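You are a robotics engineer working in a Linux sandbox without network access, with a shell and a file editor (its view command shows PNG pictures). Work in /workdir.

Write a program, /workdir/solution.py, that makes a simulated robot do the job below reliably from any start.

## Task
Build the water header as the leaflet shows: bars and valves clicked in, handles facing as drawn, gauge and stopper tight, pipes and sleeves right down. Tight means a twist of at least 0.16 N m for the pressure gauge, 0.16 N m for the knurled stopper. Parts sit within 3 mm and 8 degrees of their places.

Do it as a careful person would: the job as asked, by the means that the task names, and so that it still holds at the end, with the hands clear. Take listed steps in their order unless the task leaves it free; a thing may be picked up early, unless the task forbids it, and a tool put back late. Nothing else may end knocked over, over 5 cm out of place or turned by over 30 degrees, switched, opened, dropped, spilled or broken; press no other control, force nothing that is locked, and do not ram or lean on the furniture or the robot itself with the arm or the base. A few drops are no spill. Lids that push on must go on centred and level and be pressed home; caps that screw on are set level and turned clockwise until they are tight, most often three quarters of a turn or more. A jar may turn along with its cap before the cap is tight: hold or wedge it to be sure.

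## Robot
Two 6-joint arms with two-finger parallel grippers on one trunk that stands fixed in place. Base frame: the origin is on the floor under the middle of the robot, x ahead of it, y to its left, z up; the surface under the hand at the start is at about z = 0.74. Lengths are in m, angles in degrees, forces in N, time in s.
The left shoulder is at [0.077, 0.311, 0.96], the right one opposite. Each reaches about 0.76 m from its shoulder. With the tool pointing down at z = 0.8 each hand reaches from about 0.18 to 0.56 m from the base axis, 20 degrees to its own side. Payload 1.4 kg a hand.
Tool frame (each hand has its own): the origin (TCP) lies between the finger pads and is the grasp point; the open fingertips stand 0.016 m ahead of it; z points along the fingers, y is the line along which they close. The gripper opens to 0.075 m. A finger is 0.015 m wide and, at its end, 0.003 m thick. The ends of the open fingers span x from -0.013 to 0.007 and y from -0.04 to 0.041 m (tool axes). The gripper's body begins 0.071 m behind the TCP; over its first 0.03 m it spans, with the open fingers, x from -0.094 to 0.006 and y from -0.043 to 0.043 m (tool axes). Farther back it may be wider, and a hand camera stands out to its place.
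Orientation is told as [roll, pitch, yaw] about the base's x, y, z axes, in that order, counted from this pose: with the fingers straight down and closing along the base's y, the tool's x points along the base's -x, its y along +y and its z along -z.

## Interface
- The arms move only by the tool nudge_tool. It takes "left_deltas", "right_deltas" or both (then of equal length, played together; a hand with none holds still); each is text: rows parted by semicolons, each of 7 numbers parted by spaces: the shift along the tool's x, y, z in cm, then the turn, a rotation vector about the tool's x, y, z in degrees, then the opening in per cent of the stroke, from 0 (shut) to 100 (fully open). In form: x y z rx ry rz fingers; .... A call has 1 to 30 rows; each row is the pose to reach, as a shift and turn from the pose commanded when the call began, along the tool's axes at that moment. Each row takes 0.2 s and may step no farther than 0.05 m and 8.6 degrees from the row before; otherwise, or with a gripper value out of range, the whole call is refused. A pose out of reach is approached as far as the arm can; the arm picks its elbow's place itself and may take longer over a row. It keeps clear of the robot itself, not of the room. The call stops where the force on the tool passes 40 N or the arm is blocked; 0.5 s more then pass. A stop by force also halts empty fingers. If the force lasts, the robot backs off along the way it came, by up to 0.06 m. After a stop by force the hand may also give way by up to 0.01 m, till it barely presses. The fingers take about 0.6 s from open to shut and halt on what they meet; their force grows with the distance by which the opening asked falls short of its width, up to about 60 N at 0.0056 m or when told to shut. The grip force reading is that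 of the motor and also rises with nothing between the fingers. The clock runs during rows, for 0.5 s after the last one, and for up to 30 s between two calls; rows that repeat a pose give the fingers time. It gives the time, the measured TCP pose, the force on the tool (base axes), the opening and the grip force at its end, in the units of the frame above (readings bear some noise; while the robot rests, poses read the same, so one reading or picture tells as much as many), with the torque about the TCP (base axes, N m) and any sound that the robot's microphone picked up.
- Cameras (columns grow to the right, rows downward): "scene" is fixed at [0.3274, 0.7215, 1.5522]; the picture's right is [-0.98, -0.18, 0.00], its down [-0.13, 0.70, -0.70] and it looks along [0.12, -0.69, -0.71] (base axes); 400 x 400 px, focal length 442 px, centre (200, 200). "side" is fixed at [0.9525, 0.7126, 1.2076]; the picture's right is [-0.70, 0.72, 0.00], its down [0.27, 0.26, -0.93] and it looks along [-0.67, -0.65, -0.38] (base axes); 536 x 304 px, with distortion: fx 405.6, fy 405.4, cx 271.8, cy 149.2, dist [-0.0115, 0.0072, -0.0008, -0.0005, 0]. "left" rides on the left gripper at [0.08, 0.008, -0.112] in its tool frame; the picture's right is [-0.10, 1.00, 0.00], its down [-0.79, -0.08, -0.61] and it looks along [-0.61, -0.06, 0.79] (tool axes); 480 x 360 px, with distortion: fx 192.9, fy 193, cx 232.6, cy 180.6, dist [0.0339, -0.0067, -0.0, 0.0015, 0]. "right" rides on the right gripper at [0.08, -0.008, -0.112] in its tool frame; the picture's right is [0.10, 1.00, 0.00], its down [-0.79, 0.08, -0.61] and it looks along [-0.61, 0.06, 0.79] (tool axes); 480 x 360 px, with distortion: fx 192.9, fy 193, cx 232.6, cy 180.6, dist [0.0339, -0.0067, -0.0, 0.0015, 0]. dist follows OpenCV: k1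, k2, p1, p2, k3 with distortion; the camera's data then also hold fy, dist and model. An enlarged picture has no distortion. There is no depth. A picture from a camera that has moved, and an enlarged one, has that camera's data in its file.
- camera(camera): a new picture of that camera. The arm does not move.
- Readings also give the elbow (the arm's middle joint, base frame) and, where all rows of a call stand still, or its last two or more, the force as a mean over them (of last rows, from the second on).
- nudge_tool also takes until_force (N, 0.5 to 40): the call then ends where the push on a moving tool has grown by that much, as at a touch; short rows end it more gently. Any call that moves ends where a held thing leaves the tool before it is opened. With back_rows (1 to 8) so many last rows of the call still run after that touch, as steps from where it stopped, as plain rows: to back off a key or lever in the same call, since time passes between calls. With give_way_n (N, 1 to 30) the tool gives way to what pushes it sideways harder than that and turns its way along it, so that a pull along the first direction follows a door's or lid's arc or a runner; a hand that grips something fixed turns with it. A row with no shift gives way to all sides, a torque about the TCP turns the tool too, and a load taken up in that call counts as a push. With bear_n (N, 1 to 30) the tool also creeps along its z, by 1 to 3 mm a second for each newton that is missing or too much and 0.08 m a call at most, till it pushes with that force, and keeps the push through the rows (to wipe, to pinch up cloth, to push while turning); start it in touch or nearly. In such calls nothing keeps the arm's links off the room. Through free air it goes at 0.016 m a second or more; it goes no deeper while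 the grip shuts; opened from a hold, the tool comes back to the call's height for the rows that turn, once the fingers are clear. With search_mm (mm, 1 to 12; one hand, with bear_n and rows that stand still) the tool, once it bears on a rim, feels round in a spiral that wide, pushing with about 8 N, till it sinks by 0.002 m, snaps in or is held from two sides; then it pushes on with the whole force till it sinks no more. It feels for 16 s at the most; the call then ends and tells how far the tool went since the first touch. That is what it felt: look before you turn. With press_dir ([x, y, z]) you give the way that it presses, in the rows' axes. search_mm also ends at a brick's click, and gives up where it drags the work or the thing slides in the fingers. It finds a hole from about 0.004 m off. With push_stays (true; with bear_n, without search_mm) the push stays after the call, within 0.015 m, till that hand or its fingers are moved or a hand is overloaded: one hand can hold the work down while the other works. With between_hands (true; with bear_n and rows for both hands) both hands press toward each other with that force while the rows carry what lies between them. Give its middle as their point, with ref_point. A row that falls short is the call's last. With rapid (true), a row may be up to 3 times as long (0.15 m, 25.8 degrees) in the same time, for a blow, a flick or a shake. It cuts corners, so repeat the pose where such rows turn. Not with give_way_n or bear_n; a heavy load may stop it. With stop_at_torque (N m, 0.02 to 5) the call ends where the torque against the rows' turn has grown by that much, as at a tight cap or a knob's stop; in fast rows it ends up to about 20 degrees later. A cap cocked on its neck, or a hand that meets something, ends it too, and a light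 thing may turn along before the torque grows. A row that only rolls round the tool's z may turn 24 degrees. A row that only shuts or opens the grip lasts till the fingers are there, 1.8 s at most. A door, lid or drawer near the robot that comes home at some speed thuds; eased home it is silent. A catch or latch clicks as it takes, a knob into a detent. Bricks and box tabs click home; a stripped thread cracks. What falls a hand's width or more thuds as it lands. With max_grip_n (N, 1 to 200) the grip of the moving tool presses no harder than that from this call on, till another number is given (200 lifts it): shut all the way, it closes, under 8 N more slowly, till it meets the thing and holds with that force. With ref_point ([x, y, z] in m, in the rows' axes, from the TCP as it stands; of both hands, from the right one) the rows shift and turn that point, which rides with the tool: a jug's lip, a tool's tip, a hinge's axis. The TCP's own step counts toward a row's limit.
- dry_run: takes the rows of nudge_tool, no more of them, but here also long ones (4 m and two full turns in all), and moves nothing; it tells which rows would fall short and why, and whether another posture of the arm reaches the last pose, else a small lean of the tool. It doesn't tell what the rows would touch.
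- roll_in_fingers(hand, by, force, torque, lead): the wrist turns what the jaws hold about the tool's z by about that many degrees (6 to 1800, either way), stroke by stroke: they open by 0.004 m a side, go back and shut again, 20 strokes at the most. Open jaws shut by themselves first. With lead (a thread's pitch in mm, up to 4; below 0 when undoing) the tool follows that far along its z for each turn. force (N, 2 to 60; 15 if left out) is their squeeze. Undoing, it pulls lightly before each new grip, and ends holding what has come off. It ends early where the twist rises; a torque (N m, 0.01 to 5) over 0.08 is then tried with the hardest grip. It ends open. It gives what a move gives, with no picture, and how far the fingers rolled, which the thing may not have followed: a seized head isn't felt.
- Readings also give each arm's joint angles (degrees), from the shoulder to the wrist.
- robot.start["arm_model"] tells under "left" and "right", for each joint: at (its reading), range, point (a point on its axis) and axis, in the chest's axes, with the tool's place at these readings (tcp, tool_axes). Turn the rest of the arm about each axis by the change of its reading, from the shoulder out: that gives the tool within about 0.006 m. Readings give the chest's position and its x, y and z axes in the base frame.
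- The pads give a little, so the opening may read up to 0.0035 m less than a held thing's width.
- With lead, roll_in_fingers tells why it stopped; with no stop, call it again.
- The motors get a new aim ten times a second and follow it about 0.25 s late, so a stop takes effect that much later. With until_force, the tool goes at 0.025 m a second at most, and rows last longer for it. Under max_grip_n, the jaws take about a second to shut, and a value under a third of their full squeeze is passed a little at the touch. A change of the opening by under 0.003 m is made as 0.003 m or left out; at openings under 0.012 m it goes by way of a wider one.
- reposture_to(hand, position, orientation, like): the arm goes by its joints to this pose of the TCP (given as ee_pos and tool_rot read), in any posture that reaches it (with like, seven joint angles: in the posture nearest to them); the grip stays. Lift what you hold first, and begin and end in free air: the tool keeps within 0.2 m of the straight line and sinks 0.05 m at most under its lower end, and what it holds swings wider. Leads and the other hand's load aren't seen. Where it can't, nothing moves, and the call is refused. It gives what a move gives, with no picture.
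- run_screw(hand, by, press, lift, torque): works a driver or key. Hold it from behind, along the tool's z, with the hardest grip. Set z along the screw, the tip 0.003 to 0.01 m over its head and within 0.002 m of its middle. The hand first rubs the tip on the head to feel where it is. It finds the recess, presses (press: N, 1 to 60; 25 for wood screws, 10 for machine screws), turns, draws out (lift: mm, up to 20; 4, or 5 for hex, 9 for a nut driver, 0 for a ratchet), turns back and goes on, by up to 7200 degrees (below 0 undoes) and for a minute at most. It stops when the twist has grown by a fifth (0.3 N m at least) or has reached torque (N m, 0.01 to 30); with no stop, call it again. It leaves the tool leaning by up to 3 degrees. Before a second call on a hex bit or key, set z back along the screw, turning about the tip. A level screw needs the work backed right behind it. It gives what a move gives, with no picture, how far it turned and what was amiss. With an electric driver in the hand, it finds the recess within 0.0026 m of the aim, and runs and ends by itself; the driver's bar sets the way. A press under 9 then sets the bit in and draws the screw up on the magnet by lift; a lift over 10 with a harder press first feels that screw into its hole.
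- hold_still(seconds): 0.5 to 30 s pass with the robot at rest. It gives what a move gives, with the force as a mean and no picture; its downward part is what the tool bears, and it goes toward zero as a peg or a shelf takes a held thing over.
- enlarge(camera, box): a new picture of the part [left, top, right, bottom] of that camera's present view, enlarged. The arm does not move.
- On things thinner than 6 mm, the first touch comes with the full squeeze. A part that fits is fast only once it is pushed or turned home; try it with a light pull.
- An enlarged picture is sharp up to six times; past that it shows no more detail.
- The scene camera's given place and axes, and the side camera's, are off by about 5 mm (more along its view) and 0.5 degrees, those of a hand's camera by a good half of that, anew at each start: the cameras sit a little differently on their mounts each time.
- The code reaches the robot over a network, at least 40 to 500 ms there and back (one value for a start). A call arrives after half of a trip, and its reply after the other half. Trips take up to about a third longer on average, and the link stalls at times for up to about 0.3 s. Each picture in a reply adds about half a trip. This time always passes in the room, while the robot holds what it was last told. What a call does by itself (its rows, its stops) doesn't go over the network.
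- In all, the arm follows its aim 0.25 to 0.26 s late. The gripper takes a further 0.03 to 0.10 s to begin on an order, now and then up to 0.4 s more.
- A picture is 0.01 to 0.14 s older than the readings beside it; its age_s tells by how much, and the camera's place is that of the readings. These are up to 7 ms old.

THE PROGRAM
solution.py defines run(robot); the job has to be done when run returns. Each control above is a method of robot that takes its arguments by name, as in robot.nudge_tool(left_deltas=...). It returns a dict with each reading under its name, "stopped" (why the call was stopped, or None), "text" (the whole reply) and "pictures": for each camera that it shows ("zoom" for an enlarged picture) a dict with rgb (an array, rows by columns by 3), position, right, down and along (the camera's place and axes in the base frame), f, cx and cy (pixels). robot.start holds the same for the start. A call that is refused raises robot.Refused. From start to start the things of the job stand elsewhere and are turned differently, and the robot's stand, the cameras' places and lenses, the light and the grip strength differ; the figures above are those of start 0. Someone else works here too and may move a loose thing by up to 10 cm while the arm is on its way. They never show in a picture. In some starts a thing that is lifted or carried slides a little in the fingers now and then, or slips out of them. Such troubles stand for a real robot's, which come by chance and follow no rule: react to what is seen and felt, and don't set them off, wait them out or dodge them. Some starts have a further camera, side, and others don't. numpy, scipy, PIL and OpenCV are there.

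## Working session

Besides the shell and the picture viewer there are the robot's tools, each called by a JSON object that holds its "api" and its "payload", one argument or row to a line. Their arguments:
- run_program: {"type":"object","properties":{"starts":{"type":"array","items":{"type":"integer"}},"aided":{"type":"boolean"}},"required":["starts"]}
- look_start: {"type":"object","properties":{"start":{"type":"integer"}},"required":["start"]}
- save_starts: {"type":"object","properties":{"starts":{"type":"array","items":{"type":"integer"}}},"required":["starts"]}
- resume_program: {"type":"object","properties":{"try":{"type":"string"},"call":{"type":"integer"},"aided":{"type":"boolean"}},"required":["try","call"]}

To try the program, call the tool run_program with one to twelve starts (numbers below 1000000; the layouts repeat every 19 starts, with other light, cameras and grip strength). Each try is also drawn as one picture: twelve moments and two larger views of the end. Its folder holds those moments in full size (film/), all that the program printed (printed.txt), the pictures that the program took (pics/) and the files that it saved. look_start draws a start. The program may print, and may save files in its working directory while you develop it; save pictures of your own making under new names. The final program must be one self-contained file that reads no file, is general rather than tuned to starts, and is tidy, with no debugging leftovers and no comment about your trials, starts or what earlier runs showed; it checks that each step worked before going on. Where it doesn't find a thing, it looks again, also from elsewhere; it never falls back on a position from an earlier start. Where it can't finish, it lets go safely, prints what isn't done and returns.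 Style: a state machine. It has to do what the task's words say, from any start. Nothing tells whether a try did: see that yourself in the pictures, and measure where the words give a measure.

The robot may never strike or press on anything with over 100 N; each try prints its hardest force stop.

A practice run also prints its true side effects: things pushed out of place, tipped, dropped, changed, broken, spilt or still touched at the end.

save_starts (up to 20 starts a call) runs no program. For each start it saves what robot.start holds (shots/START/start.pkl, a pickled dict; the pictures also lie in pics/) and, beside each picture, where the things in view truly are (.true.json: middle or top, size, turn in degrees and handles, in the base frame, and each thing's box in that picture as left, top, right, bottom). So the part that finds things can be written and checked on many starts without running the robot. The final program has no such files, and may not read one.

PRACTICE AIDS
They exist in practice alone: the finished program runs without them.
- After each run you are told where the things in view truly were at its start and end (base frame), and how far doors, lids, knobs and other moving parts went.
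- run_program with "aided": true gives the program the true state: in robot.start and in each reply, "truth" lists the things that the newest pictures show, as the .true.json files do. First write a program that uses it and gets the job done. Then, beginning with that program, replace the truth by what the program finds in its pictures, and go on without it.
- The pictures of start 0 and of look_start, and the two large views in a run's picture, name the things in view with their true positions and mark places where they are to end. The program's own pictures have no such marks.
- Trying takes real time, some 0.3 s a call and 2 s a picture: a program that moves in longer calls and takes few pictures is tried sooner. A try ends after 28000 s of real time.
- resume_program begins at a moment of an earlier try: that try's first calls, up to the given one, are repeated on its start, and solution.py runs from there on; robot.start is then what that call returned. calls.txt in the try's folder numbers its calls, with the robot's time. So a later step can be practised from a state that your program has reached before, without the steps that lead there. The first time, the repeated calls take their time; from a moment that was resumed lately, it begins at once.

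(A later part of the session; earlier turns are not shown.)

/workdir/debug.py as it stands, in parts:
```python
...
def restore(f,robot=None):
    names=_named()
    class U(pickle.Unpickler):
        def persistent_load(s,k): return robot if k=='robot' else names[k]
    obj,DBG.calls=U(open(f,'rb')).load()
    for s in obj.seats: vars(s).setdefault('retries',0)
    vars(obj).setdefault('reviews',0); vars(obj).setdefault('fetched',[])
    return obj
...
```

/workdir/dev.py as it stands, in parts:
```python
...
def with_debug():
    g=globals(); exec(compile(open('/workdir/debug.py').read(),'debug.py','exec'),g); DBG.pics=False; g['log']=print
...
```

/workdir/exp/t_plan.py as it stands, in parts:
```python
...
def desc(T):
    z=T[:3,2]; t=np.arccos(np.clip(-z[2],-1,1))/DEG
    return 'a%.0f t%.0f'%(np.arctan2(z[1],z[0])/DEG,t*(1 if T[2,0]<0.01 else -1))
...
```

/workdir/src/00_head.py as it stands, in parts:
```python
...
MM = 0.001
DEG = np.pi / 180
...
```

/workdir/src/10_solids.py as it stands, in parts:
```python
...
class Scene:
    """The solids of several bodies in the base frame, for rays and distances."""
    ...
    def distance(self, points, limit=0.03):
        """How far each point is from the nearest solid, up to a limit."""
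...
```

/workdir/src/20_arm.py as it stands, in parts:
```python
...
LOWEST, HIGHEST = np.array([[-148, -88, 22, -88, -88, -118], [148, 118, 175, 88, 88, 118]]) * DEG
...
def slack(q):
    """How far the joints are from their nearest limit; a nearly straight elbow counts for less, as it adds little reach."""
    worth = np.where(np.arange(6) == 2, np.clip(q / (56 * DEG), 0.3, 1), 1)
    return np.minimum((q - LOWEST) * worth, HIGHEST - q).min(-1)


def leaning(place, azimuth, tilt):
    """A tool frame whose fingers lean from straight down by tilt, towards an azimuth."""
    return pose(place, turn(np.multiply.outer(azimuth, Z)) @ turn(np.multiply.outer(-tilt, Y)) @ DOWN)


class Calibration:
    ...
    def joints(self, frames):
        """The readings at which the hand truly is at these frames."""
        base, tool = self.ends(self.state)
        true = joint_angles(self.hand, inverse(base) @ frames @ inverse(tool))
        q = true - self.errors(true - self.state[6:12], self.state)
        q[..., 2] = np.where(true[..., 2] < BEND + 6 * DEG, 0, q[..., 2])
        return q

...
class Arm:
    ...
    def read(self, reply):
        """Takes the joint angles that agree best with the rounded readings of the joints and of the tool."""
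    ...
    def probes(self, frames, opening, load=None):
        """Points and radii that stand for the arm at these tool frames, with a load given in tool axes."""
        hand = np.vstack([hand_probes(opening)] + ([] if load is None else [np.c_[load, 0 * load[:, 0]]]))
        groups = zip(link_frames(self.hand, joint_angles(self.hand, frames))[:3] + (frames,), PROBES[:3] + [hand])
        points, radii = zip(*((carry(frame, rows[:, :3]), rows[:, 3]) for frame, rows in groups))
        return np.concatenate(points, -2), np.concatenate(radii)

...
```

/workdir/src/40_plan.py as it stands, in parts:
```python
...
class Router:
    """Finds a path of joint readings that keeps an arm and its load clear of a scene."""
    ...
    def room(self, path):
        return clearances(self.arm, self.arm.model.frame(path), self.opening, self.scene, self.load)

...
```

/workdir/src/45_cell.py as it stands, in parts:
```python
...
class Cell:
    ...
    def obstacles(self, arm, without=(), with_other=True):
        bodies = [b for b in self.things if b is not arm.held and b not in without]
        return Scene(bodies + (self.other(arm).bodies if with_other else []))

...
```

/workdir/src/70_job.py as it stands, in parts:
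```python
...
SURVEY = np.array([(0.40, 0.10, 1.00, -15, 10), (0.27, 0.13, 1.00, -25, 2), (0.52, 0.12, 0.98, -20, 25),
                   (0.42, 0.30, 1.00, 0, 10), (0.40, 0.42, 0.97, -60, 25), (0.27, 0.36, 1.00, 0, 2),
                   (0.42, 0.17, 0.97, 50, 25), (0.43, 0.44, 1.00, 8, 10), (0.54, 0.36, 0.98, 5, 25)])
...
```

```bash
cd /workdir; cat > tmp/a.py <<'E'
exec(open('/workdir/dev.py').read()); with_debug()
for f in ['0055_RECOVER','0079_RECOVER','0107_RECOVER','0260_RECOVER','0371_RECOVER','0424_END']:
    j=restore('runs/049_start68/ck/%s.pkl'%f)
    a=j.arms[1]
    print(f,'q',a.q/DEG,desc(a.frame),'state',a.model.state[:3]/MM,a.model.state[3:12]/DEG)
    print('   left',desc(j.arms[0].frame), 'things',[b.name for b in j.things][:12])
    side=-1
    frame = leaning(np.array([0.27, side * 0.44, 1.0]), side * 25 * DEG, 0.0)
    g=a.model.joints(frame); print('   park q',g/DEG,'slack',slack(g)/DEG)
    R=Router(a,j.obstacles(a)); print('   room ends',R.room(np.array([a.q,g]))/MM)
    for s in SURVEY:
        x,y,z,az,t=s; fr=leaning(np.array([x,-y,z]),-az*DEG,t*DEG); q=a.model.joints(fr); print('      ',s,q/DEG,'%.1f'%(slack(q)/DEG),R.room(q[None])/MM)
    if f>'0080': break
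print(LOWEST/DEG,HIGHEST/DEG)
E
python tmp/a.py; cat src/15_shapes.py | tail -30; sed -n 1,40p src/20_arm.py
```

```text
0055_RECOVER q [-32.69   4.81  95.42  81.4   -0.2   -7.49] at [ 256.9 -423.9 1009.2] az 162 tilt 7 state [15.48  3.12  1.19] [ 0.01 -0.03  0.09  0.37 -0.38 -0.03  5.19  1.85 -0.45]
   left at [ 270.   439.6 1000.2] az 64 tilt 0 things ['bench', 'trunk', 'board', 'rack']
   park q [-35.15   2.97  97.87  73.99  -1.95  -9.23] slack 14.011564012247229
   room ends [1.39 8.4 ]
       [  0.4   0.1   1.  -15.   10. ] [30.16 25.35 69.04 70.8   0.78 15.86] 17.2 [30.]
       [  0.27   0.13   1.   -25.     2.  ] [38.11  4.26 96.2  72.4  -1.44 14.04] 15.6 [30.]
       [  0.52   0.12   0.98 -20.    25.  ] [21.29 33.98 62.45 53.54 -1.2   2.06] 34.5 [30.]
       [ 0.42  0.3   1.    0.   10.  ] [-1.02 16.79 80.81 67.27 -2.04 -0.08] 20.7 [30.]
       [  0.4    0.42   0.97 -60.    25.  ] [-26.35  15.62  89.4   68.18 -26.94 -85.06] 19.8 [-15.19]
       [0.27 0.36 1.   0.   2.  ] [-15.77  -7.   107.09  72.83  -2.5  -14.84] 15.2 [30.]
       [ 0.42  0.17  0.97 50.   25.  ] [24.41 17.17 87.54 63.26 22.37 73.81] 24.7 [30.]
       [ 0.43  0.44  1.    8.   10.  ] [-22.01  26.13  67.9   71.11  -4.3  -12.89] 16.9 [-12.75]
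       [ 0.54  0.36  0.98  5.   25.  ] [-8.44 31.32 66.6  52.09 -3.2  -2.24] 35.9 [30.]
0079_RECOVER q [-32.7    4.72  95.37  81.36  -0.22  -7.55] at [ 257.1 -424.1 1009.6] az 162 tilt 7 state [15.48  3.12  1.19] [ 0.01 -0.03  0.09  0.37 -0.38 -0.03  5.19  1.85 -0.45]
   left at [269.7 439.7 999.8] az 99 tilt 0 things ['bench', 'trunk', 'board', 'rack']
   park q [-35.16   2.97  97.87  73.99  -1.95  -9.23] slack 14.012185871274324
   room ends [1.59 8.4 ]
       [  0.4   0.1   1.  -15.   10. ] [30.15 25.35 69.04 70.8   0.78 15.86] 17.2 [30.]
       [  0.27   0.13   1.   -25.     2.  ] [38.1   4.26 96.2  72.4  -1.44 14.04] 15.6 [30.]
       [  0.52   0.12   0.98 -20.    25.  ] [21.28 33.98 62.45 53.54 -1.2   2.06] 34.5 [30.]
       [ 0.42  0.3   1.    0.   10.  ] [-1.03 16.79 80.81 67.27 -2.03 -0.08] 20.7 [30.]
       [  0.4    0.42   0.97 -60.    25.  ] [-26.36  15.62  89.4   68.18 -26.94 -85.06] 19.8 [-15.19]
       [0.27 0.36 1.   0.   2.  ] [-15.78  -7.   107.09  72.83  -2.5  -14.84] 15.2 [30.]
       [ 0.42  0.17  0.97 50.   25.  ] [24.4  17.17 87.54 63.26 22.37 73.81] 24.7 [30.]
       [ 0.43  0.44  1.    8.   10.  ] [-22.02  26.14  67.9   71.11  -4.3  -12.89] 16.9 [-12.75]
       [ 0.54  0.36  0.98  5.   25.  ] [-8.45 31.32 66.6  52.08 -3.2  -2.24] 35.9 [30.]
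0107_RECOVER q [-32.73   4.6   95.35  81.32  -0.25  -7.62] at [ 257.3 -424.1 1010. ] az 162 tilt 7 state [15.48  3.12  1.19] [ 0.01 -0.03  0.09  0.37 -0.38 -0.03  5.19  1.85 -0.45]
   left at [270.3 439.4 999.7] az 143 tilt 0 things ['bench', 'trunk', 'board', 'rack']
   park q [-35.19   2.97  97.87  73.99  -1.95  -9.23] slack 14.01147492617617
   room ends [1.88 8.4 ]
       [  0.4   0.1   1.  -15.   10. ] [30.12 25.35 69.04 70.8   0.78 15.86] 17.2 [30.]
       [  0.27   0.13   1.   -25.     2.  ] [38.07  4.26 96.2  72.4  -1.44 14.04] 15.6 [30.]
       [  0.52   0.12   0.98 -20.    25.  ] [21.26 33.98 62.45 53.54 -1.2   2.06] 34.5 [30.]
       [ 0.42  0.3   1.    0.   10.  ] [-1.06 16.79 80.81 67.27 -2.03 -0.08] 20.7 [30.]
       [  0.4    0.42   0.97 -60.    25.  ] [-26.39  15.62  89.4   68.18 -26.94 -85.06] 19.8 [-15.19]
       [0.27 0.36 1.   0.   2.  ] [-15.81  -7.   107.09  72.83  -2.5  -14.84] 15.2 [30.]
       [ 0.42  0.17  0.97 50.   25.  ] [24.37 17.17 87.54 63.26 22.37 73.81] 24.7 [30.]
       [ 0.43  0.44  1.    8.   10.  ] [-22.05  26.14  67.9   71.11  -4.3  -12.89] 16.9 [-12.75]
       [ 0.54  0.36  0.98  5.   25.  ] [-8.48 31.32 66.59 52.09 -3.2  -2.24] 35.9 [30.]
[-148.  -88.   22.  -88.  -88. -118.] [148. 118. 175.  88.  88. 118.]
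PARTS_TRAY = Shape([box(WOOD, (-100, 110), (-125, 125), (0, 15.7))]
                   + [rod(SHADE, 8.55, (15.7, 15.8), at=(0, y, 0)) for y in range(-100, 101, 50)]
                   + [rod(SHADE, 7.25, (15.7, 15.8), at=(75, y, 0)) for y in (-50, 50)])
PIPE_TRAY = Shape([box(WOOD, (-105, 105), (-125, 125), (0, 15.7))])
FULL_PIPE_TRAY = Shape(PIPE_TRAY.solids + [rod(RED if y < 0 else BLUE, 7.9, (15.7, 95.7), at=(75, y, 0))
                                           for y in range(-100, 101, 50)])
LEAFLET = Shape([block(PAPER, [(x, y, z) for x, z in ((2, 5), (152, 264), (152, 5)) for y in (-210, 210)])])
UNKNOWN = Shape([box(ANY, (-35, 35), (-35, 35), (-15, 45), 0)])
BENCH_TOP = Shape([box(BENCH, (0, 1100), (-700, 800), (-40, 0), 0)])
RACK = Shape([box(BLUE, (-70, 450), (-900, -580), (-200, 700), 0)])
BOARD_SPAN = np.array([[-0.11, -0.163], [0.11, 0.163]])
BENCH_SPAN = np.array([[-0.33, -0.58], [0.36, 0.58]])


def finger_shape(side):
    """One finger, with its pad in the plane y = 0 of the tool frame."""
    levels = ((15.7, 5.4, -6.5, 0, 2.8), (-8, 4.7, -25.8, 0.3, 7.4), (-39, 6.3, -57.4, 3.3, 18.4),
              (-54, 6.5, -94, 3.3, 23), (-68, 6.5, -94, 3.3, 23))
    return Shape([block(DARK, [(x, side * y, z) for z, front, back, inner, outer in levels[i:i + 2]
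                               for x in (front, back) for y in (inner, outer)], float(i < 2)) for i in range(4)])


FINGERS = {side: finger_shape(side) for side in (-1, 1)}
PALM = Shape([box(DARK, (-94, 7), (-43, 43), (-86, -58), 0), rod(DARK, 31, (-195, -86), at=(-44, 0, 0), crisp=0)])
CAMERA_BOX = Shape([box(DARK, (-15, 98), (-20, 20), (-137, -119), 0)])
WRIST_MOTOR = Shape([rod(DARK, 34, (-98, 0), X, crisp=0), box(DARK, (-70, 35), (-35, 35), (-105, -25), 0)])
LINKS = [Shape([rod(PALE, 42, (-30, length + 30), crisp=0)]) for length in (264, 252)]
TRUNK = Shape([box(DARK, (-165, 165), (-420, 420), (775, 912), 0), rod(DARK, 55, (900, 1600), crisp=0)])


# ---------------------------------------------------------------- arms

SHOULDER = {"left": np.array([0.06, 0.3, 0.96]), "right": np.array([0.06, -0.3, 0.96])}
LENGTHS, OUTSET, BEND = np.array([0.264, 0.25224, 0.074]), 0.02, np.arctan2(0.06, 0.245)
WRIST_TO_TCP = np.array([0.044, 0, 0.1663])
LOWEST, HIGHEST = np.array([[-148, -88, 22, -88, -88, -118], [148, 118, 175, 88, 88, 118]]) * DEG
DRAG = np.array([0.42, 1.4, 0.8, 0.9, 0.78, 0.72]) * DEG
STICKING = np.array([0.45, 2.5, 1.6, 1.35, 1.0, 1.0]) * DEG
TAP_GAIN = np.array([1.0, 1.0, 0.8, 1.4, 2.3, 2.3])
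TAP_SCATTER = np.array([0.12, 0.2, 0.4, 0.14, 0.09, 0.12]) * DEG
STIFFNESS = np.array([80.0, 80, 80, 10, 10, 10])
DOWN = np.diag([-1.0, 1, -1])
STROKE = 0.075
CAMERA = {"left": pose([0.08, 0.0078, -0.1115], turn([-0.49637, -0.54774, 1.60173])),
          "right": pose([0.08, -0.0078, -0.1106], turn([-0.53366, -0.48375, 1.41556]))}


def link_slopes(q):
    return np.cumsum(q[..., 1:4], -1) - [0, BEND, 0]


def link_frames(hand, q):
    """Frames of the upper arm, the forearm, the wrist and the tool for joint angles q."""
    swing, slopes = turn(q[..., :1] * Z), link_slopes(q)
    upper, fore, wrist = (swing @ turn(slopes[..., i, None] * Y) for i in range(3))
    shoulder = SHOULDER[hand] + OUTSET * swing[..., 0]
    elbow = shoulder + LENGTHS[0] * upper[..., 2]
    centre = elbow + LENGTHS[1] * fore[..., 2] + LENGTHS[2] * wrist[..., 2]
    tool = wrist @ turn(q[..., 4:5] * X) @ turn(q[..., 5:] * Z)
    return pose(shoulder, upper), pose(elbow, fore), pose(centre, wrist), pose(centre + tool @ WRIST_TO_TCP, tool)


def tool_frame(hand, q):
    return link_frames(hand, q)[3]


def joint_angles(hand, frames):
    """Joint angles for tool frames; a frame out of reach gets a straight elbow, which is past its limit."""
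    axes = frames[..., :3, :3]
    centre = frames[..., :3, 3] - axes @ WRIST_TO_TCP - SHOULDER[hand]
```

```bash
cd /workdir; cat > tmp/a.py <<'E'
exec(open('/workdir/dev.py').read()); with_debug()
import glob
for r in sorted(glob.glob('runs/04[589]_*')):
    fs=sorted(glob.glob(r+'/ck/*CHOOSE.pkl'))
    if not fs: continue
    try: j=restore(fs[0])
    except Exception as e: continue
    n=int(r.split('start')[1]); B=j.board.frame
    a=j.arms[1]; frame = leaning(np.array([0.27, -0.44, 1.0]), -25 * DEG, 0.0)
    R=Router(a,j.obstacles(a))
    print(n,n%19,(B[:3,3]/MM).round(0),'yaw %.1f'%(np.arctan2(B[1,0],B[0,0])/DEG),'park room',R.room(a.model.joints(frame)[None])/MM, [ (b.name,(b.frame[:3,3]/MM).round(0)) for b in j.things if b.name=='rack'])
E
python tmp/a.py; cat src/50_chart.py
```

```text
44 6 [500.  35. 740.] yaw 1.4 park room [30.] [('rack', array([500.,  35., 740.]))]
49 11 [501.  79. 740.] yaw -1.2 park room [10.2] [('rack', array([501.,  79., 740.]))]
53 15 [498.  35. 740.] yaw 0.5 park room [23.75] [('rack', array([498.,  35., 740.]))]
58 1 [500.  34. 740.] yaw 0.1 park room [22.31] [('rack', array([500.,  34., 740.]))]
47 9 [502.  81. 740.] yaw -0.1 park room [22.27] [('rack', array([502.,  81., 740.]))]
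61 4 [504.  30. 740.] yaw -1.1 park room [14.45] [('rack', array([504.,  30., 740.]))]
63 6 [500.  33. 740.] yaw 1.3 park room [30.] [('rack', array([500.,  33., 740.]))]
65 8 [558.  85. 740.] yaw 0.4 park room [30.] [('rack', array([558.,  85., 740.]))]
59 2 [504. -16. 740.] yaw -0.3 park room [30.] [('rack', array([504., -16., 740.]))]
60 3 [500.  31. 740.] yaw -1.2 park room [10.5] [('rack', array([500.,  31., 740.]))]
64 7 [502.  32. 740.] yaw 0.1 park room [24.65] [('rack', array([502.,  32., 740.]))]
67 10 [500. -65. 740.] yaw -1.7 park room [30.] [('rack', array([500., -65., 740.]))]
68 11 [504.  79. 740.] yaw -1.7 park room [8.4] [('rack', array([504.,  79., 740.]))]
69 12 [499.  32. 740.] yaw -0.2 park room [18.52] [('rack', array([499.,  32., 740.]))]
71 14 [498. -65. 740.] yaw 0.4 park room [30.] [('rack', array([498., -65., 740.]))]
72 15 [501.  34. 740.] yaw 0.9 park room [30.] [('rack', array([501.,  34., 740.]))]
# ---------------------------------------------------------------- charting the bench


class Chart(Cell):
    """Finds the things on the bench in the views of a survey."""

    def __init__(self, robot):
        super().__init__(robot)
        self.board, self.furniture, self.views = None, {}, []

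    def learn_tint(self, arm, views):
        """Takes the colour of the bare strip of bench before the robot."""
        strip = np.c_[RNG.uniform([0.22, -0.45], [0.36, 0.5], (900, 2)), np.full(900, BENCH_Z)]
        colours = []
        for view in views:
            pixels = view.project(strip)[0]
            columns, rows = pixels[view.shows(pixels)].astype(int).T
            colours.append(view.rgb[rows, columns])
        arm.tint = np.median(colour_features(np.vstack(colours)), 0)
        for view in views:
            view.adapt(arm.tint)

    @contextmanager
    def recalling(self, views):
        """Thinks of the arms, for a while, as standing where they stood for some views."""
        now = [(arm, arm.q, arm.width) for arm in self.arms]
        for view in views:
            self.recall(view)
        yield
        for arm, q, arm.width in now:
            arm.take(q)

    def review(self, views, searches=1):
        for view in views:
            with self.recalling([view]):
                self.fit([view], searches)

    def trial(self, views, frame):
        """Fits a board and both hands to views; gives the board and what would be learnt, but keeps nothing."""
        board, before = Body("board", BOARD, frame, doubt(20, 0.01, 0.01, 4)), self.memory()
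        self.things.append(board)
        with self.recalling(views):
            self.fit_once(views, 4, 0.3)
        self.things.pop()
        learnt = self.memory()
        self.remember(before)
        return board, learnt

    def find_board(self, views):
        """Finds the board with one view of each arm; it then anchors everything else."""
        region = np.array([[0.35, -0.2], [0.7, 0.2]])
        frames = [frame for view in 2 * views for frame in Finder([view]).hunt_flat(BOARD, region)[:3]]
        boards = [self.trial(views, frame)[0] for frame in frames]
        if not any(board.support > 0.5 for board in boards):
            raise Setback("the board isn't in sight")
        board, learnt = self.trial(views, max(boards, key=lambda board: board.support ** 3 * board.seen).frame)
        self.remember(learnt)
        self.board, board.cov = board, None
        self.things += [board, Body("rack", RACK, board.frame)]

    def best(self, finder, name, shape, frames, cov, ground=None):
        """Fits a shape to the edges from each of some frames; gives the body that suits edges and colours best."""
        bodies = [Body(name, shape, frame, cov) for frame in frames]
        for body in bodies:
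            views = sorted(finder.views, key=lambda view: -view.sight(body))[:6]
            Fit(views, self.things + [body], [body]).run(2).commit()
            self.rate(body, finder, ground)
        return max(bodies, key=lambda body: body.merit, default=None)

    def rate(self, body, finder, ground):
        """Quality tells how well a body suits the pictures; merit also counts how much of them it accounts for."""
        if body.shape.flat:
            body.merit = body.quality = finder.score(body.frame[None], body.shape.swatches)[0][0] * body.support
        else:
            total, area = finder.cover(body, self.things)
            fault = ground.fault(body.shape, body.frame) if ground else 0
            body.quality = total / (area + 300) * body.support * max(1 - fault, 0)
            body.merit = body.quality * np.sqrt(area) * (1.15 if body.frame[2, 2] > 0.95 else 1)

    def finder(self, views):
        finder = Finder([view.still() for view in views])
        for body in self.things:
            if body.shape.crisp.any():
                finder.explain(body)
        return finder

    def region(self, low=(-9, -9), high=(9, 9)):
        """A part of the bench, given from the board's middle."""
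        return self.board.frame[:2, 3] + np.clip([low, high], *BENCH_SPAN)

    def front_places(self):
        """Points on the strip of bench before the board."""
        return np.array(list(product(self.board.frame[0, 3] - [0.245, 0.2, 0.155], np.arange(-0.24, 0.25, 0.08), [BENCH_Z])))

    def find_furniture(self, views):
        """Finds the leaflet and the trays, which are turned no more than a little; the pipes help to tell theirs."""
        for name, shape, region in (("leaflet", LEAFLET, self.region((0.08, -0.25), (9, 0.25))),
                                    ("pipe tray", PIPE_TRAY, self.region((-0.22, 0.22), (0.15, 0.48))),
                                    ("parts tray", PARTS_TRAY, self.region((-0.22, -0.48), (0.15, -0.22)))):
            finder, before = self.finder(views), [self.furniture[name].frame] if name in self.furniture else []
            sought = FULL_PIPE_TRAY if shape is PIPE_TRAY and not before else shape
            body = self.best(finder, name, sought, before + list(finder.hunt_flat(sought, region)), doubt(8, 0.01, 0.01, 3))
            if body is None:
                raise Setback("the %s isn't in sight" % name)
            body.shape, self.furniture[name] = shape, body
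            self.things.append(body)

    def missing(self, names=KINDS):
        """The names of the parts that haven't been found, one for each."""
        found = [body.name for body in self.things]
        return [name for name in names for _ in range(KINDS[name].count - found.count(name))]

    def candidates(self, finder, ground, name, region):
        """The best body of a kind at each likely place, until there are enough good ones."""
        shape, bodies = KINDS[name].shape, []
        for _, seeds in zip(range(10), finder.places(shape, region)):
            bodies.append(self.best(finder, name, shape, finder.hunt(shape, ground, seeds), doubt(2, 2, 5, 5), ground))
            good = [body for body in bodies if body.quality > 0.27]
            if len(good) and len(finder.distinct(shape, np.array([b.frame for b in good]), 9)) >= len(self.missing([name])):
                break
        return bodies

    @staticmethod
    def settle(body, ground):
        """Stands a nearly upright part right up, and lifts a small one out of the ground."""
        shape = body.shape
        if shape.reversible and body.frame[2, 2] < 0:
            body.frame = body.frame @ KINDS[body.name].twins[-1]
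        if body.frame[2, 2] > np.cos((14 if shape.reversible else 6) * DEG) and shape.size < 0.05:
            body.frame = turned(body.frame, turn_vector(turn_onto(body.frame[:3, 2], Z)), body.middle)
            body.cov = doubt(1, 0.7, 0.5, 2)
        gap = ground.gaps(shape, body.frame[None], ground.low)[0][0]
        if -5 * MM < gap < (3 * MM if shape.reversible else 0):
            body.frame = shifted(body.frame, -gap * Z)

    def find_parts(self, views, region):
        """Finds the parts that are missing: the big before the small, and the plain cases first."""
        finder, ground, names, pool = self.finder(views), Ground(self.things), list(KINDS), []
        for group, least in ((names[:2], 0.2), (names[2:4], 0.2), (names[4:], 0.17), (names, 0.13), (names, 0.09)):
            for name in dict.fromkeys(self.missing(group)):
                pool += self.candidates(finder, ground, name, region)
            while True:
                open_ones = [body for body in pool if body.quality > least and body.name in self.missing(group)]
                if not open_ones:
                    break
                chosen = max(open_ones, key=lambda body: body.merit)
                self.settle(chosen, ground)
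                self.things.append(chosen)
                finder.explain(chosen)
                pool.remove(chosen)
                for body in pool:
                    if norm(body.middle - chosen.middle) < body.shape.size + chosen.shape.size:
                        self.rate(body, finder, ground)
```

View /workdir/runs/049_start68/film.png

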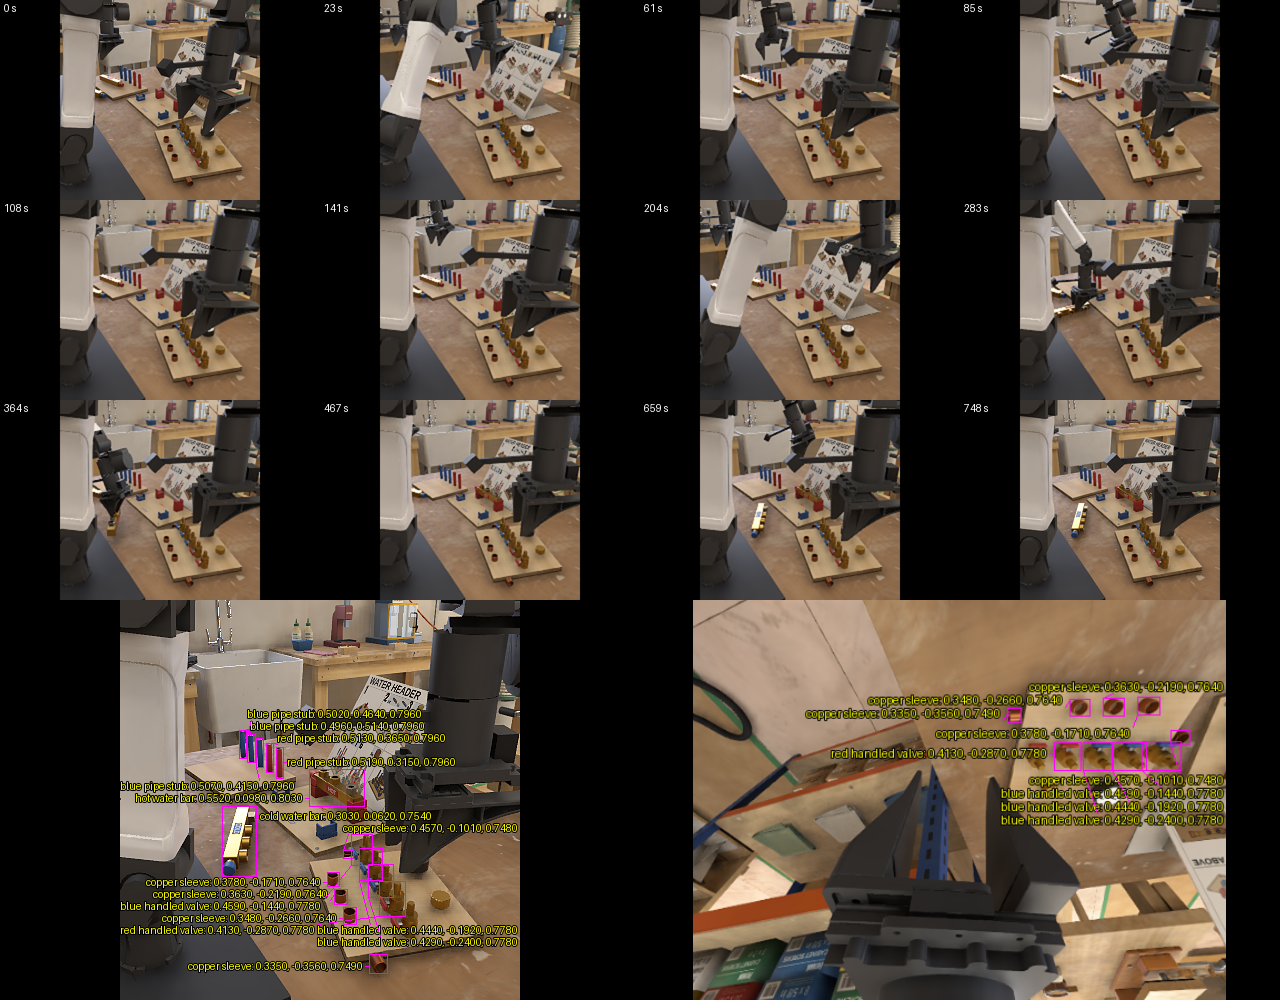

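```bash
cd /workdir; cat > tmp/a.py <<'E'
exec(open('/workdir/dev.py').read()); with_debug()
j=restore('runs/049_start68/ck/0155_CHOOSE.pkl')
a=j.arms[1]
S=j.obstacles(a)
for x,y,az in ((.27,.44,25),(.25,.42,25),(.24,.41,25),(.23,.42,30),(.22,.44,35),(.21,.44,40),(.24,.39,20),(.23,.38,20)):
    fr=leaning(np.array([x,-y,1.0]),-az*DEG,0.0); q=a.model.joints(fr)
    pts,r=a.probes(fr[None],.075)
    out=[]
    for b in S.bodies:
        if b.name in('rack','trunk'): out.append('%s %.0f'%(b.name,((Scene([b]).distance(pts,0.2)-r).min()/MM)))
    print(x,y,az,q/DEG,'%.1f'%(slack(q)/DEG),out)
E
python tmp/a.py; ./P 049_start68 305 330 220; cat src/42_kinds.py
```

```text
0.27 0.44 25 [-33.52   3.84  95.39  76.06  -0.81  -7.49] 11.9 ['trunk 83', 'rack 8']
0.25 0.42 25 [-32.35  -2.16 101.55  75.96  -0.82  -6.32] 12.0 ['trunk 72', 'rack 28']
0.24 0.41 25 [-31.67  -5.14 104.36  76.15  -0.82  -5.64] 11.9 ['trunk 72', 'rack 38']
0.23 0.42 30 [-35.73  -5.62 104.77  76.19  -0.8   -4.68] 11.8 ['trunk 72', 'rack 52']
0.22 0.44 35 [-41.6   -4.47 103.67  76.09  -0.77  -5.53] 11.9 ['trunk 72', 'rack 67']
0.21 0.44 40 [-44.03  -5.96 105.01  76.23  -0.76  -2.94] 11.8 ['trunk 72', 'rack 81']
0.24 0.39 20 [-26.71  -7.39 106.41  76.4   -0.85  -5.7 ] 11.6 ['trunk 72', 'rack 35']
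0.23 0.38 20 [-25.61 -10.3  108.87  76.87  -0.86  -4.61] 11.1 ['trunk 72', 'rack 44']
308 parts cold bar(292 432 754 t92)40 red pipe(525 358 796 t0)61 red pipe(529 309 796 t0)63 blue pipe(513 507 796 t0)56 blue pipe(517 457 796 t0)47 blue pipe(521 408 796 t0)44 gauge(515 -225 767 t0)60 blue valve(456 -150
308 PICK cold bar(292 432 754 t92) left cost 12.1 w24 at [317. 418.8 762.9] az -156 tilt 12 -> at [348.9 45. 783.3] az -0 tilt 60 bench risk 2.5
313 track cold bar sup 0.77 seen 920 [0.5 -0.2 -0.2] mm [0.6 -1.5 0.1] deg
315 track cold bar sup 0.70 seen 692 [-0.6 -0.2 0.2] mm [-0.9 1.7 -0. ] deg
315 close_in True [0.3 -0.2 -0.3] mm [1. -1.9 0. ] deg
315 approach off [0.3 -0.2 -0.3] mm [1. -1.9 0. ] deg part moved [0.2 -0.6 -0.1] mm [0.3 -1.1 0.2] deg
316 clasp width 24.1 want 24.1
319 track cold bar sup 0.70 seen 685 in hand [0.6 -0.1 -1.1] mm [0.1 2.7 -0.1] deg
319 *** SETBACK the cold bar has slid too far in the fingers
326 SURVEY
# ---------------------------------------------------------------- the parts and how they are held

LIFT, SAG = 40 * MM, 9 * MM
SPINS = spun(np.arange(24) * 15 * DEG)


@dataclass(frozen=True)
class Fitting:
    """How a part goes into its seat.

    depth: from the mouth to home; play: how far it may be off at the mouth;
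    levers: how much its turns about x, y and z count toward that; pushes: the forces to try.
    """
    depth: float
    play: float
    levers: tuple
    pushes: tuple = ()
    threaded: bool = False


@dataclass
class Kind:
    """A kind of part.

    holds: the places to grip, as rows of y, z, width, opening and depth in the fingers (mm), and a cost;
    they are round, but those at z = 0 are the top and the bottom of a bar;
    lean: how far from upright it may be let go and still right itself.
    """
    shape: Shape
    count: int
    weight: float
    squeeze: float
    holds: tuple
    lean: float
    fitting: Fitting

    @cached_property
    def grips(self):
        """Tool frames in the part's frame that touch it with the pads alone, with their widths, openings and costs."""
        scene, found = Scene([Body("", self.shape, pose())]), []
        tilts = np.arange(-180, 180, 5) if self.shape.round else np.r_[-120:20:10, 20:60:5, 60:121:10]
        spins = SPINS[:1] if self.shape.round else SPINS
        flats = pose(axes=turn(np.outer([-1, 1], np.pi / 2 * Y)))[:, None] @ SPINS[6::12]
        for y, z, width, opening, depth, cost in np.array(self.holds) * [MM, MM, MM, MM, MM, 1]:
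            frames = leaning(0 * Z, 0.0, tilts * DEG) @ pose([4 * MM - depth / 4, 0, -depth])
            frames = shifted((spins if z else flats).reshape(-1, 1, 4, 4) @ frames, [0, y, z]).reshape(-1, 4, 4)
            ajar, wide = (scene.distance(carry(frames, hand_probes(gap)[:, :3])).min(1) for gap in (width + 8 * MM, opening))
            shut = self.leeway(frames, width)
            costs = cost + 1.5 * np.clip(1 - np.minimum(ajar, wide) / (3.8 * MM), 0, 1) + 3 * np.clip(1 - shut / (2.5 * MM), 0, 1)
            keep = np.minimum(shut, wide) > 0
            found.append((frames[keep], np.full(keep.sum(), width), np.full(keep.sum(), opening), costs[keep]))
        return tuple(map(np.concatenate, zip(*found)))

    def leeway(self, grips, width):
        """For each grip, how far the fingers stay clear of whatever is wider than the place that they hold."""
        jaws = Scene([Body("", FINGERS[side], pose(side * width / 2 * Y)) for side in (-1, 1)] + [Body("", PALM, pose())])
        points = carry(inverse(grips), self.shape.skin(2.5 * MM))
        gaps, wider = np.ones(points.shape[:2]), (abs(points[..., 1]) > width / 2 + 0.5 * MM) | (points[..., 2] < -0.04)
        gaps[wider] = jaws.distance(points[wider])
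        return gaps.min(1)

    def rough_grips(self, frame):
        """The same for a part that lies at a frame, with level jaws from any side; it may shift in them as they shut."""
        tools, found = leaning(0 * Z, *np.mgrid[0:360:15, 0:51:10].reshape(2, -1) * DEG), []
        for twin, hold, depth, aside in product(self.twins[::len(SPINS)], self.holds, (9, 12.5), (-2, 1, 4)):
            y, z, width = np.array(hold[:3]) * MM
            grips = pose(carry(twin, [0, y, z]), frame[:3, :3].T) @ tools @ pose(np.array([aside, 0, -depth]) * MM)
            ahead, across, along = np.moveaxis(carry(inverse(grips), self.shape.skin(2.5 * MM)), -1, 0)
            between = (along < 17 * MM) & (ahead < 8 * MM) & (ahead > 0.8 * along - 21 * MM)
            spans = 2 * (abs(across) * between).max(1)
            costs = 1 + 0.2 * abs(spans - width) / MM + 0.3 * abs(aside - 1) + 0.2 * (depth - 9)
            rows = grips, np.minimum(spans, width), np.ceil(spans / (3 * MM) + 2.3) * 3 * MM, costs
            found.append([column[abs(spans - width) < 11 * MM] for column in rows])
        return tuple(map(np.concatenate, zip(*found)))

    @cached_property
    def twins(self):
        """The frames, told in the part's own, in which it fills the same room; upside down ones come last."""
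        if self.shape.reversible:
            return np.concatenate([SPINS, turned(SPINS, np.pi * Y, self.shape.middle)])
        return SPINS if self.shape.round else SPINS[:1]


CLIP = Fitting(18.5 * MM, 0.8 * MM, (0.02, 0.012, 0.09), (14, 22, 28, 34, 40))
THREAD = Fitting(10 * MM, 0.5 * MM, (0.015, 0.015, 0.002), threaded=True)
PORT = Fitting(12.8 * MM, 0.5 * MM, (0.012, 0.012, 0.008), (10, 18, 24, 30, 36))
BARB = Fitting(19.8 * MM, 0.6 * MM, (0.012, 0.012, 0.002), (8, 14, 20))
SLIDE = Fitting(79.7 * MM, 0.28 * MM, (0.005, 0.005, 0.002))
COLD_HOLDS = ((-15, 25, 24.1, 40, 9, 0), (35, 25, 24.1, 40, 9, 0.7), (10, 0, 28, 44, 14, 0.5), (-45, 0, 28, 44, 9, 2))
HOT_HOLDS = ((10, 25, 24.1, 40, 9, 0), (60, 25, 24.1, 40, 9, 3), (-20, 0, 28, 44, 9, 0.5))
VALVE_HOLDS = ((0, 41, 23.8, 39, 3, 0), (0, 43, 23.8, 39, 9, 0.5), (0, 60, 11.2, 27, 9, 1.5), (0, 58, 11.2, 22, 12, 3),
               (0, 5, 15.8, 29, 11.5, 2), (0, 45, 23.8, 35, 12, 3))
PIPE_HOLDS = ((0, 40, 15.8, 32, 0, 0), (0, 62, 15.8, 32, 3, 0.3), (0, 62, 15.8, 27, 12, 2.5))
GAUGE_HOLDS = ((0, 32, 47.1, 62, 4, 0), (0, 33, 47.1, 62, 9, 0.5), (0, 26, 47.1, 62, 9, 2))
STOPPER_HOLDS = ((0, 24, 29.2, 45, 6, 0), (0, 24, 29.2, 45, 10, 0.5), (0, 22.5, 29.2, 41, 12, 2.5),
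                 (0, 17.5, 29.2, 43, 11, 2.5))
SLEEVE_HOLDS = ((0, 12, 19.1, 34, 10, 0), (0, 9, 19.1, 34, 11.5, 0.5), (0, 8, 19.1, 30, 12.5, 2.5))
KINDS = {"cold bar": Kind(BARS[BLUE], 1, 4.4, 200, COLD_HOLDS, 20 * DEG, CLIP),
         "hot bar": Kind(BARS[RED], 1, 3.5, 200, HOT_HOLDS, 20 * DEG, CLIP),
         "blue pipe": Kind(PIPES[BLUE], 3, 0.1, 40, PIPE_HOLDS, 0, BARB),
         "red pipe": Kind(PIPES[RED], 2, 0.1, 40, PIPE_HOLDS, 0, BARB),
         "blue valve": Kind(VALVES[BLUE], 3, 0.8, 200, VALVE_HOLDS, 0, PORT),
         "red valve": Kind(VALVES[RED], 2, 0.8, 200, VALVE_HOLDS, 0, PORT),
         "gauge": Kind(GAUGE, 1, 0.8, 45, GAUGE_HOLDS, 0, THREAD),
         "stopper": Kind(STOPPER, 1, 0.5, 45, STOPPER_HOLDS, 0, THREAD),
         "sleeve": Kind(SLEEVE, 5, 0.1, 25, SLEEVE_HOLDS, 22 * DEG, SLIDE)}


class Seat:
    """A place for a part, on the board or on the part in another seat; stage is its step in the leaflet.

    fast: the part has clicked or is tight, or needs neither; done: nothing more is to be tried here.
    """

    PATIENCE = 3

    def __init__(self, name, stage, base, place):
        self.name, self.stage, self.base, self.place = name, stage, base, pose(np.array(place) * MM)
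        self.fitting, self.failures, self.tried = KINDS[name].fitting, 0, False
        self.vacate()

    def vacate(self):
        self.part, self.done, self.retries = None, False, 0
        self.undo()

    def undo(self):
        self.fast = self.fitting in (BARB, SLIDE)

    @property
    def chain(self):
        """This seat and those that bear it, from the board up."""
        return (self.base.chain if isinstance(self.base, Seat) else []) + [self]

    @property
    def pivot(self):
        """The middle of the port in which a valve, with all that it carries, has a little play."""
        return carry(self.chain[1].home, 6 * MM * Z)

    @property
    def carrier(self):
        return self.base.part if isinstance(self.base, Seat) else self.base

    @property
    def ready(self):
        return not isinstance(self.base, Seat) or self.base.done

    @property
    def home(self):
        return self.carrier.frame @ self.place

    def sunk(self, depth):
        """The frame of a part that has gone so far into the mouth."""
        return self.home @ pose((self.fitting.depth - depth) * Z)

    def target(self, part, depth):
        """Where a part should be when it is so far in; a round one may keep its spin."""
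        return self.sunk(depth) @ spun(self.spin(part.frame) * part.shape.round)

    def depth(self, part):
        return -carry(inverse(self.sunk(0)), part.frame[:3, 3])[2]

    def aside(self, part):
        return norm(carry(inverse(self.home), part.frame[:3, 3])[:2])

    def spin(self, frame):
        """How far a frame is turned about the seat's axis."""
        axes = self.home[:3, :3].T @ frame[:3, :3]
        return np.arctan2(axes[1, 0] - axes[0, 1], axes[0, 0] + axes[1, 1])

    def entered(self, part):
        return self.depth(part) > 3 * MM and self.aside(part) < 2.5 * MM

    @property
    def filled(self):
        """Whether its part is seen to be right down, upright and facing as it should."""
        part = self.part
        return (self.entered(part) and self.depth(part) > self.fitting.depth - 1.6 * MM
                and angle_between(part.frame[:3, 2], Z) < 6.5 * DEG
                and (part.shape.round or abs(self.spin(part.frame)) < 5.5 * DEG))

    @property
    def overhang(self):
        """How far the middle of a pipe stands aside of its valve's port."""
        return (self.part.middle - self.pivot) * [1, 1, 0] if self.fitting is BARB else np.zeros(3)

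    @property
    def sound(self):
        return self.fast and self.filled and norm(self.overhang) < 2 * MM

    def judge(self):
        """Settles, after a look, whether there is more to do here; a part that is down isn't tried for ever."""
        if self.depth(self.part) < self.fitting.depth - 3 * MM:
            self.undo()
        self.failures, self.retries = self.failures + (not self.sound), self.retries + 1
        self.done = self.sound or (self.filled and self.retries >= self.PATIENCE)


def leaflet(board):
    """The seats in the order of the leaflet's steps; within a step the rear row comes first."""
    seats = []
    for colour, bar, plug, hue in ((RED, "hot bar", "stopper", "red"), (BLUE, "cold bar", "gauge", "blue")):
        clips = Seat(bar, 1, board, (BAR_ROW[colour], 0, BAR_SEAT[colour] + 13.5))
        seats += [clips, Seat(plug, 2, clips, (0, 30 - BAR_HALF[colour], 18))]
        for y in port_places(colour):
            port = Seat(hue + " valve", 3, clips, (0, y, 15))
            barb = Seat(hue + " pipe", 4, port, (0, 0, 47.4))
            seats += [port, barb, Seat("sleeve", 5, barb, (0, 0, 0))]
    return sorted(seats, key=lambda seat: seat.stage)


@dataclass
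class Move:
    """An arm takes a part, thought of as being at the frame start, by a grip, and brings it to the frame end.

    stand is the frame in which the part comes to rest on the bench; it is None if the move ends in the seat.
    cost is that of the part's whole way; risk is that of taking it.
    """
    cost: float
    risk: float
    rough: bool
    arm: Arm
    part: Body
    start: np.ndarray
    grip: np.ndarray
    width: float
    opening: float
    end: np.ndarray
    stand: np.ndarray


class Spot:
    """Frames at which a part may be taken or let go, and what that costs for each arm and grip."""

    def __init__(self, planner, frames, extra=0.0, stand=None, exact=False):
        self.planner, self.frames, self.extra, self.stand = planner, frames, extra, stand
        self.assess(exact)

    def assess(self, exact):
        self.exact, self.table = exact, self.planner.costs(self.frames, exact)
        self.giving = (self.table + np.reshape(self.extra, (-1, 1))).min(0)
        self.taking = self.table[:len(self.planner.spins)].min(0)

    def frame(self, column):
        return self.frames[(self.table[:, column] + self.extra).argmin()]


class Planner:
    """Chooses the arms, the grips and the stopovers on the bench that take a part to its seat."""

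    STOPOVER, ROUGH = 4.0, False

    def __init__(self, cell, part, shunned, without=()):
        self.cell, self.part, self.kind, self.shunned = cell, part, KINDS[part.name], shunned
        self.scene, self.turning = Scene([body for body in cell.things if body is not part and body not in without]), False
        self.grips, self.twins = self.kind.grips, self.kind.twins

    @property
    def spins(self):
        return self.twins[:len(SPINS)]

    def costs(self, frames, exact):
        """For each frame of the part, the cost of each arm's grips; unless exact, only the bench is in the way."""
        grips, _, openings, costs = self.grips
        table = np.full((len(frames), len(self.cell.arms), len(grips)), np.inf)
        for opening in np.unique(openings):
            rows, columns = np.nonzero((frames[:, 2, :3] @ grips[:, :3, 2].T < -0.25) & (openings == opening))
            tools, probes = frames[rows] @ grips[columns], hand_probes(opening)
            above = (tools[:, 2, :3] @ probes[:, :3].T - probes[:, 3]).min(1) + tools[:, 2, 3] - BENCH_Z
            for i, arm in enumerate(self.cell.arms):
                some = np.nonzero(above > 0)[0]
                cost = self.grip_costs(arm, tools[some], above[some], opening if exact else None)
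                table[rows[some], i, columns[some]] = cost + costs[columns[some]]
        return table.reshape(len(frames), -1)

    def grip_costs(self, arm, tools, room, opening):
        q = arm.model.joints(tools)
        free = slack(q)
        if opening:
            free = np.minimum(free, slack(arm.model.joints(shifted(tools, LIFT * Z))) + 2 * DEG)
            for frames in (tools, shifted(tools, LIFT / 2 * Z)):
                some = (free > 5 * DEG) & (room > 0)
                room[some] = np.minimum(room[some], clearances(arm, frames[some], opening, self.scene, None, SAG * self.turning))
        cost = (4 * np.clip(1 - room / (9 * MM), 0, 1) ** 2 + 4 * np.clip(1 - free / (25 * DEG), 0, 1) ** 2
                + (1 + tools[:, 2, 2]) + 0.3 * abs(q[:, 4:]).sum(1))
        for other, tool in self.shunned:
            if other is arm and len(tools):
                gaps = difference(tools, tool)
                cost += 3 * (norm(gaps[:, :3]) < 0.03) * np.clip(1 - norm(gaps[:, 3:]) / (30 * DEG), 0, 1)
        return np.where((free > 5 * DEG) & (room > 0), cost, np.inf)

    def stations(self, posture, leans):
        """Free places on the bench before the board where the part can rest in a posture, and be let go with leans."""
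        shape, twins, spots = self.kind.shape, self.spins, []
        axes = np.concatenate([pose(axes=posture) @ twins @ pose(axes=turn(lean * Y)) for lean in leans])
        axes = shifted(axes, np.outer(-carry(axes, shape.hull)[..., 2].min(1), Z))
        extra = np.repeat(1.0 * np.array(leans, bool), len(twins))
        for place in self.cell.front_places():
            for spin in SPINS[:1] if shape.round and posture[2, 2] > 0.9 else SPINS[::2]:
                frames = shifted(spin @ axes, place)
                points = carry(frames[0], shape.skin(8 * MM)) * [1, 1, 0] + (BENCH_Z + 0.02) * Z
                if within(points, self.cell.region()).all() and self.scene.distance(points).min() > 0.019:
                    spots.append(Spot(self, frames, extra, frames[0]))
        return spots

    def stopovers(self, frame):
        """The stations for the part when upright, when it lies as it does at a frame, and on its side if that is upside down."""
        lean, postures = self.kind.lean, self.kind.shape.postures
        present = postures[(postures[:, 2] @ frame[2, :3]).argmax()]
        spots = self.stations(np.eye(3), (0, lean, -lean) if lean else (0,))
        for posture, limit in ((present, 0.9), (postures[1], -0.9)):
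            if present[2, 2] < limit:
                spots += self.stations(posture, (0,))
        return spots

    def goal(self, seat, depth):
        """The spot at which the hand has the part so deep in its seat.

        It counts double, as the work is done there; a hand that leans far pushes poorly, and its camera is dazzled.
        """
        self.turning = seat.fitting.threaded
        spot = Spot(self, seat.sunk(depth) @ self.spins, exact=True)
        if self.turning:
            spot.table = np.mean([np.roll(spot.table, i, 0) for i in range(-1, 4)], 0)
        tilts = np.tile(angle_between(self.grips[0][:, :3, 2], -Z), len(self.cell.arms))
        weakness = 6 * np.maximum(tilts / (25 * DEG) - (1.4 if seat.fitting.pushes else 1.9), 0) ** 2
        spot.table, self.turning = 2 * spot.table + weakness, False
        spot.giving = spot.table.min(0)
        return spot

    def start(self):
        return Spot(self, self.part.frame @ self.twins, exact=True)

    def move(self, seat):
        """The first move on the cheapest way to a seat, or to the bench if there is none; None if there is no way."""
        start = self.start()
        taking = start.giving
        ends = [] if seat is None else [self.goal(seat, 8 * MM if seat.fitting is SLIDE else seat.fitting.depth)]
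        direct = min([(taking + end.giving).min() for end in ends], default=np.inf)
        spots = self.stopovers(self.part.frame) if direct > self.STOPOVER + 3 and np.isfinite(taking).any() else []
        while True:
            cost, column, way = self.cheapest(taking, spots, ends or spots)
            if not np.isfinite(cost):
                return None
            if all(spot.exact for spot in way):
                break
            for spot in way:
                if not spot.exact:
                    spot.assess(True)
        return self.made(cost, taking[column], column, start.frame(column), way[0])

    def made(self, cost, risk, column, start, spot):
        side, index = divmod(column, len(self.grips[0]))
        grip, width, opening, _ = (values[index] for values in self.grips)
        return Move(cost, risk, self.ROUGH, self.cell.arms[side], self.part, start, grip, width, opening,
                    spot.frame(column), spot.stand)

    def regrip(self, seat):
        """A move that takes hold of a part that is in its seat but not home; None if there is none."""
        goal = self.goal(seat, seat.depth(self.part))
        column, twins, cost = goal.giving.argmin(), self.part.frame @ self.spins, goal.giving.min()
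        start = twins[norm(difference(twins, goal.frame(column))[:, 3:]).argmin()]
        return self.made(cost, 0, column, start, goal) if np.isfinite(cost) else None

    def retreat(self, move):
        """A move that is under way, changed to end at a free place on the bench, or else where it began.

        The part is put down in a posture in which it rests if the hand can do that, and else as it hangs.
        """
        self.grips = tuple(np.array([value]) for value in (move.arm.grasp, move.width, move.opening, 0))
        column = self.cell.arms.index(move.arm)
        for spots in (self.stopovers(move.start), self.stations(move.part.frame[:3, :3], (0,))):
            for spot in sorted(spots, key=lambda spot: spot.giving[column])[:12]:
                spot.assess(True)
                if spot.giving[column] < 9:
                    return replace(move, end=spot.frame(column), stand=spot.stand)
        return replace(move, end=move.start, stand=move.start)

    def cheapest(self, taking, spots, ends):
        """The cost, the first grip and the spots of the cheapest way with three stopovers at most."""
        if not ends:
            return np.inf, 0, []
        table = np.array([end.giving for end in ends])
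        ahead, ways = table.min(0), [[ends[i]] for i in table.argmin(0)]
        takings, givings = np.array([spot.taking for spot in spots]), np.array([spot.giving for spot in spots])
        for _ in range(3 if spots else 0):
            onward = takings + ahead
            table = givings + onward.min(1)[:, None] + self.STOPOVER
            nexts, better = onward.argmin(1), table.min(0) < ahead
            ways = [[spots[i]] + ways[nexts[i]] if gain else way for i, gain, way in zip(table.argmin(0), better, ways)]
            ahead = np.minimum(ahead, table.min(0))
        column = (taking + ahead).argmin()
        return (taking + ahead)[column], column, ways[column]


class Fetcher(Planner):
    """Plans to take a part that is hemmed in by a rough grip, and to lay it down in the open."""

    ROUGH = True

    def __init__(self, cell, part, shunned):
        super().__init__(cell, part, shunned)
        self.grips, self.twins = self.kind.rough_grips(part.frame), SPINS[:1]
        costs = self.costs(part.frame[None], True).reshape(len(cell.arms), -1).min(0)
        self.grips = tuple(values[np.argsort(costs)[:40]] for values in self.grips)

    def stopovers(self, frame):
        return self.stations(frame[:3, :3], (0,))
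```

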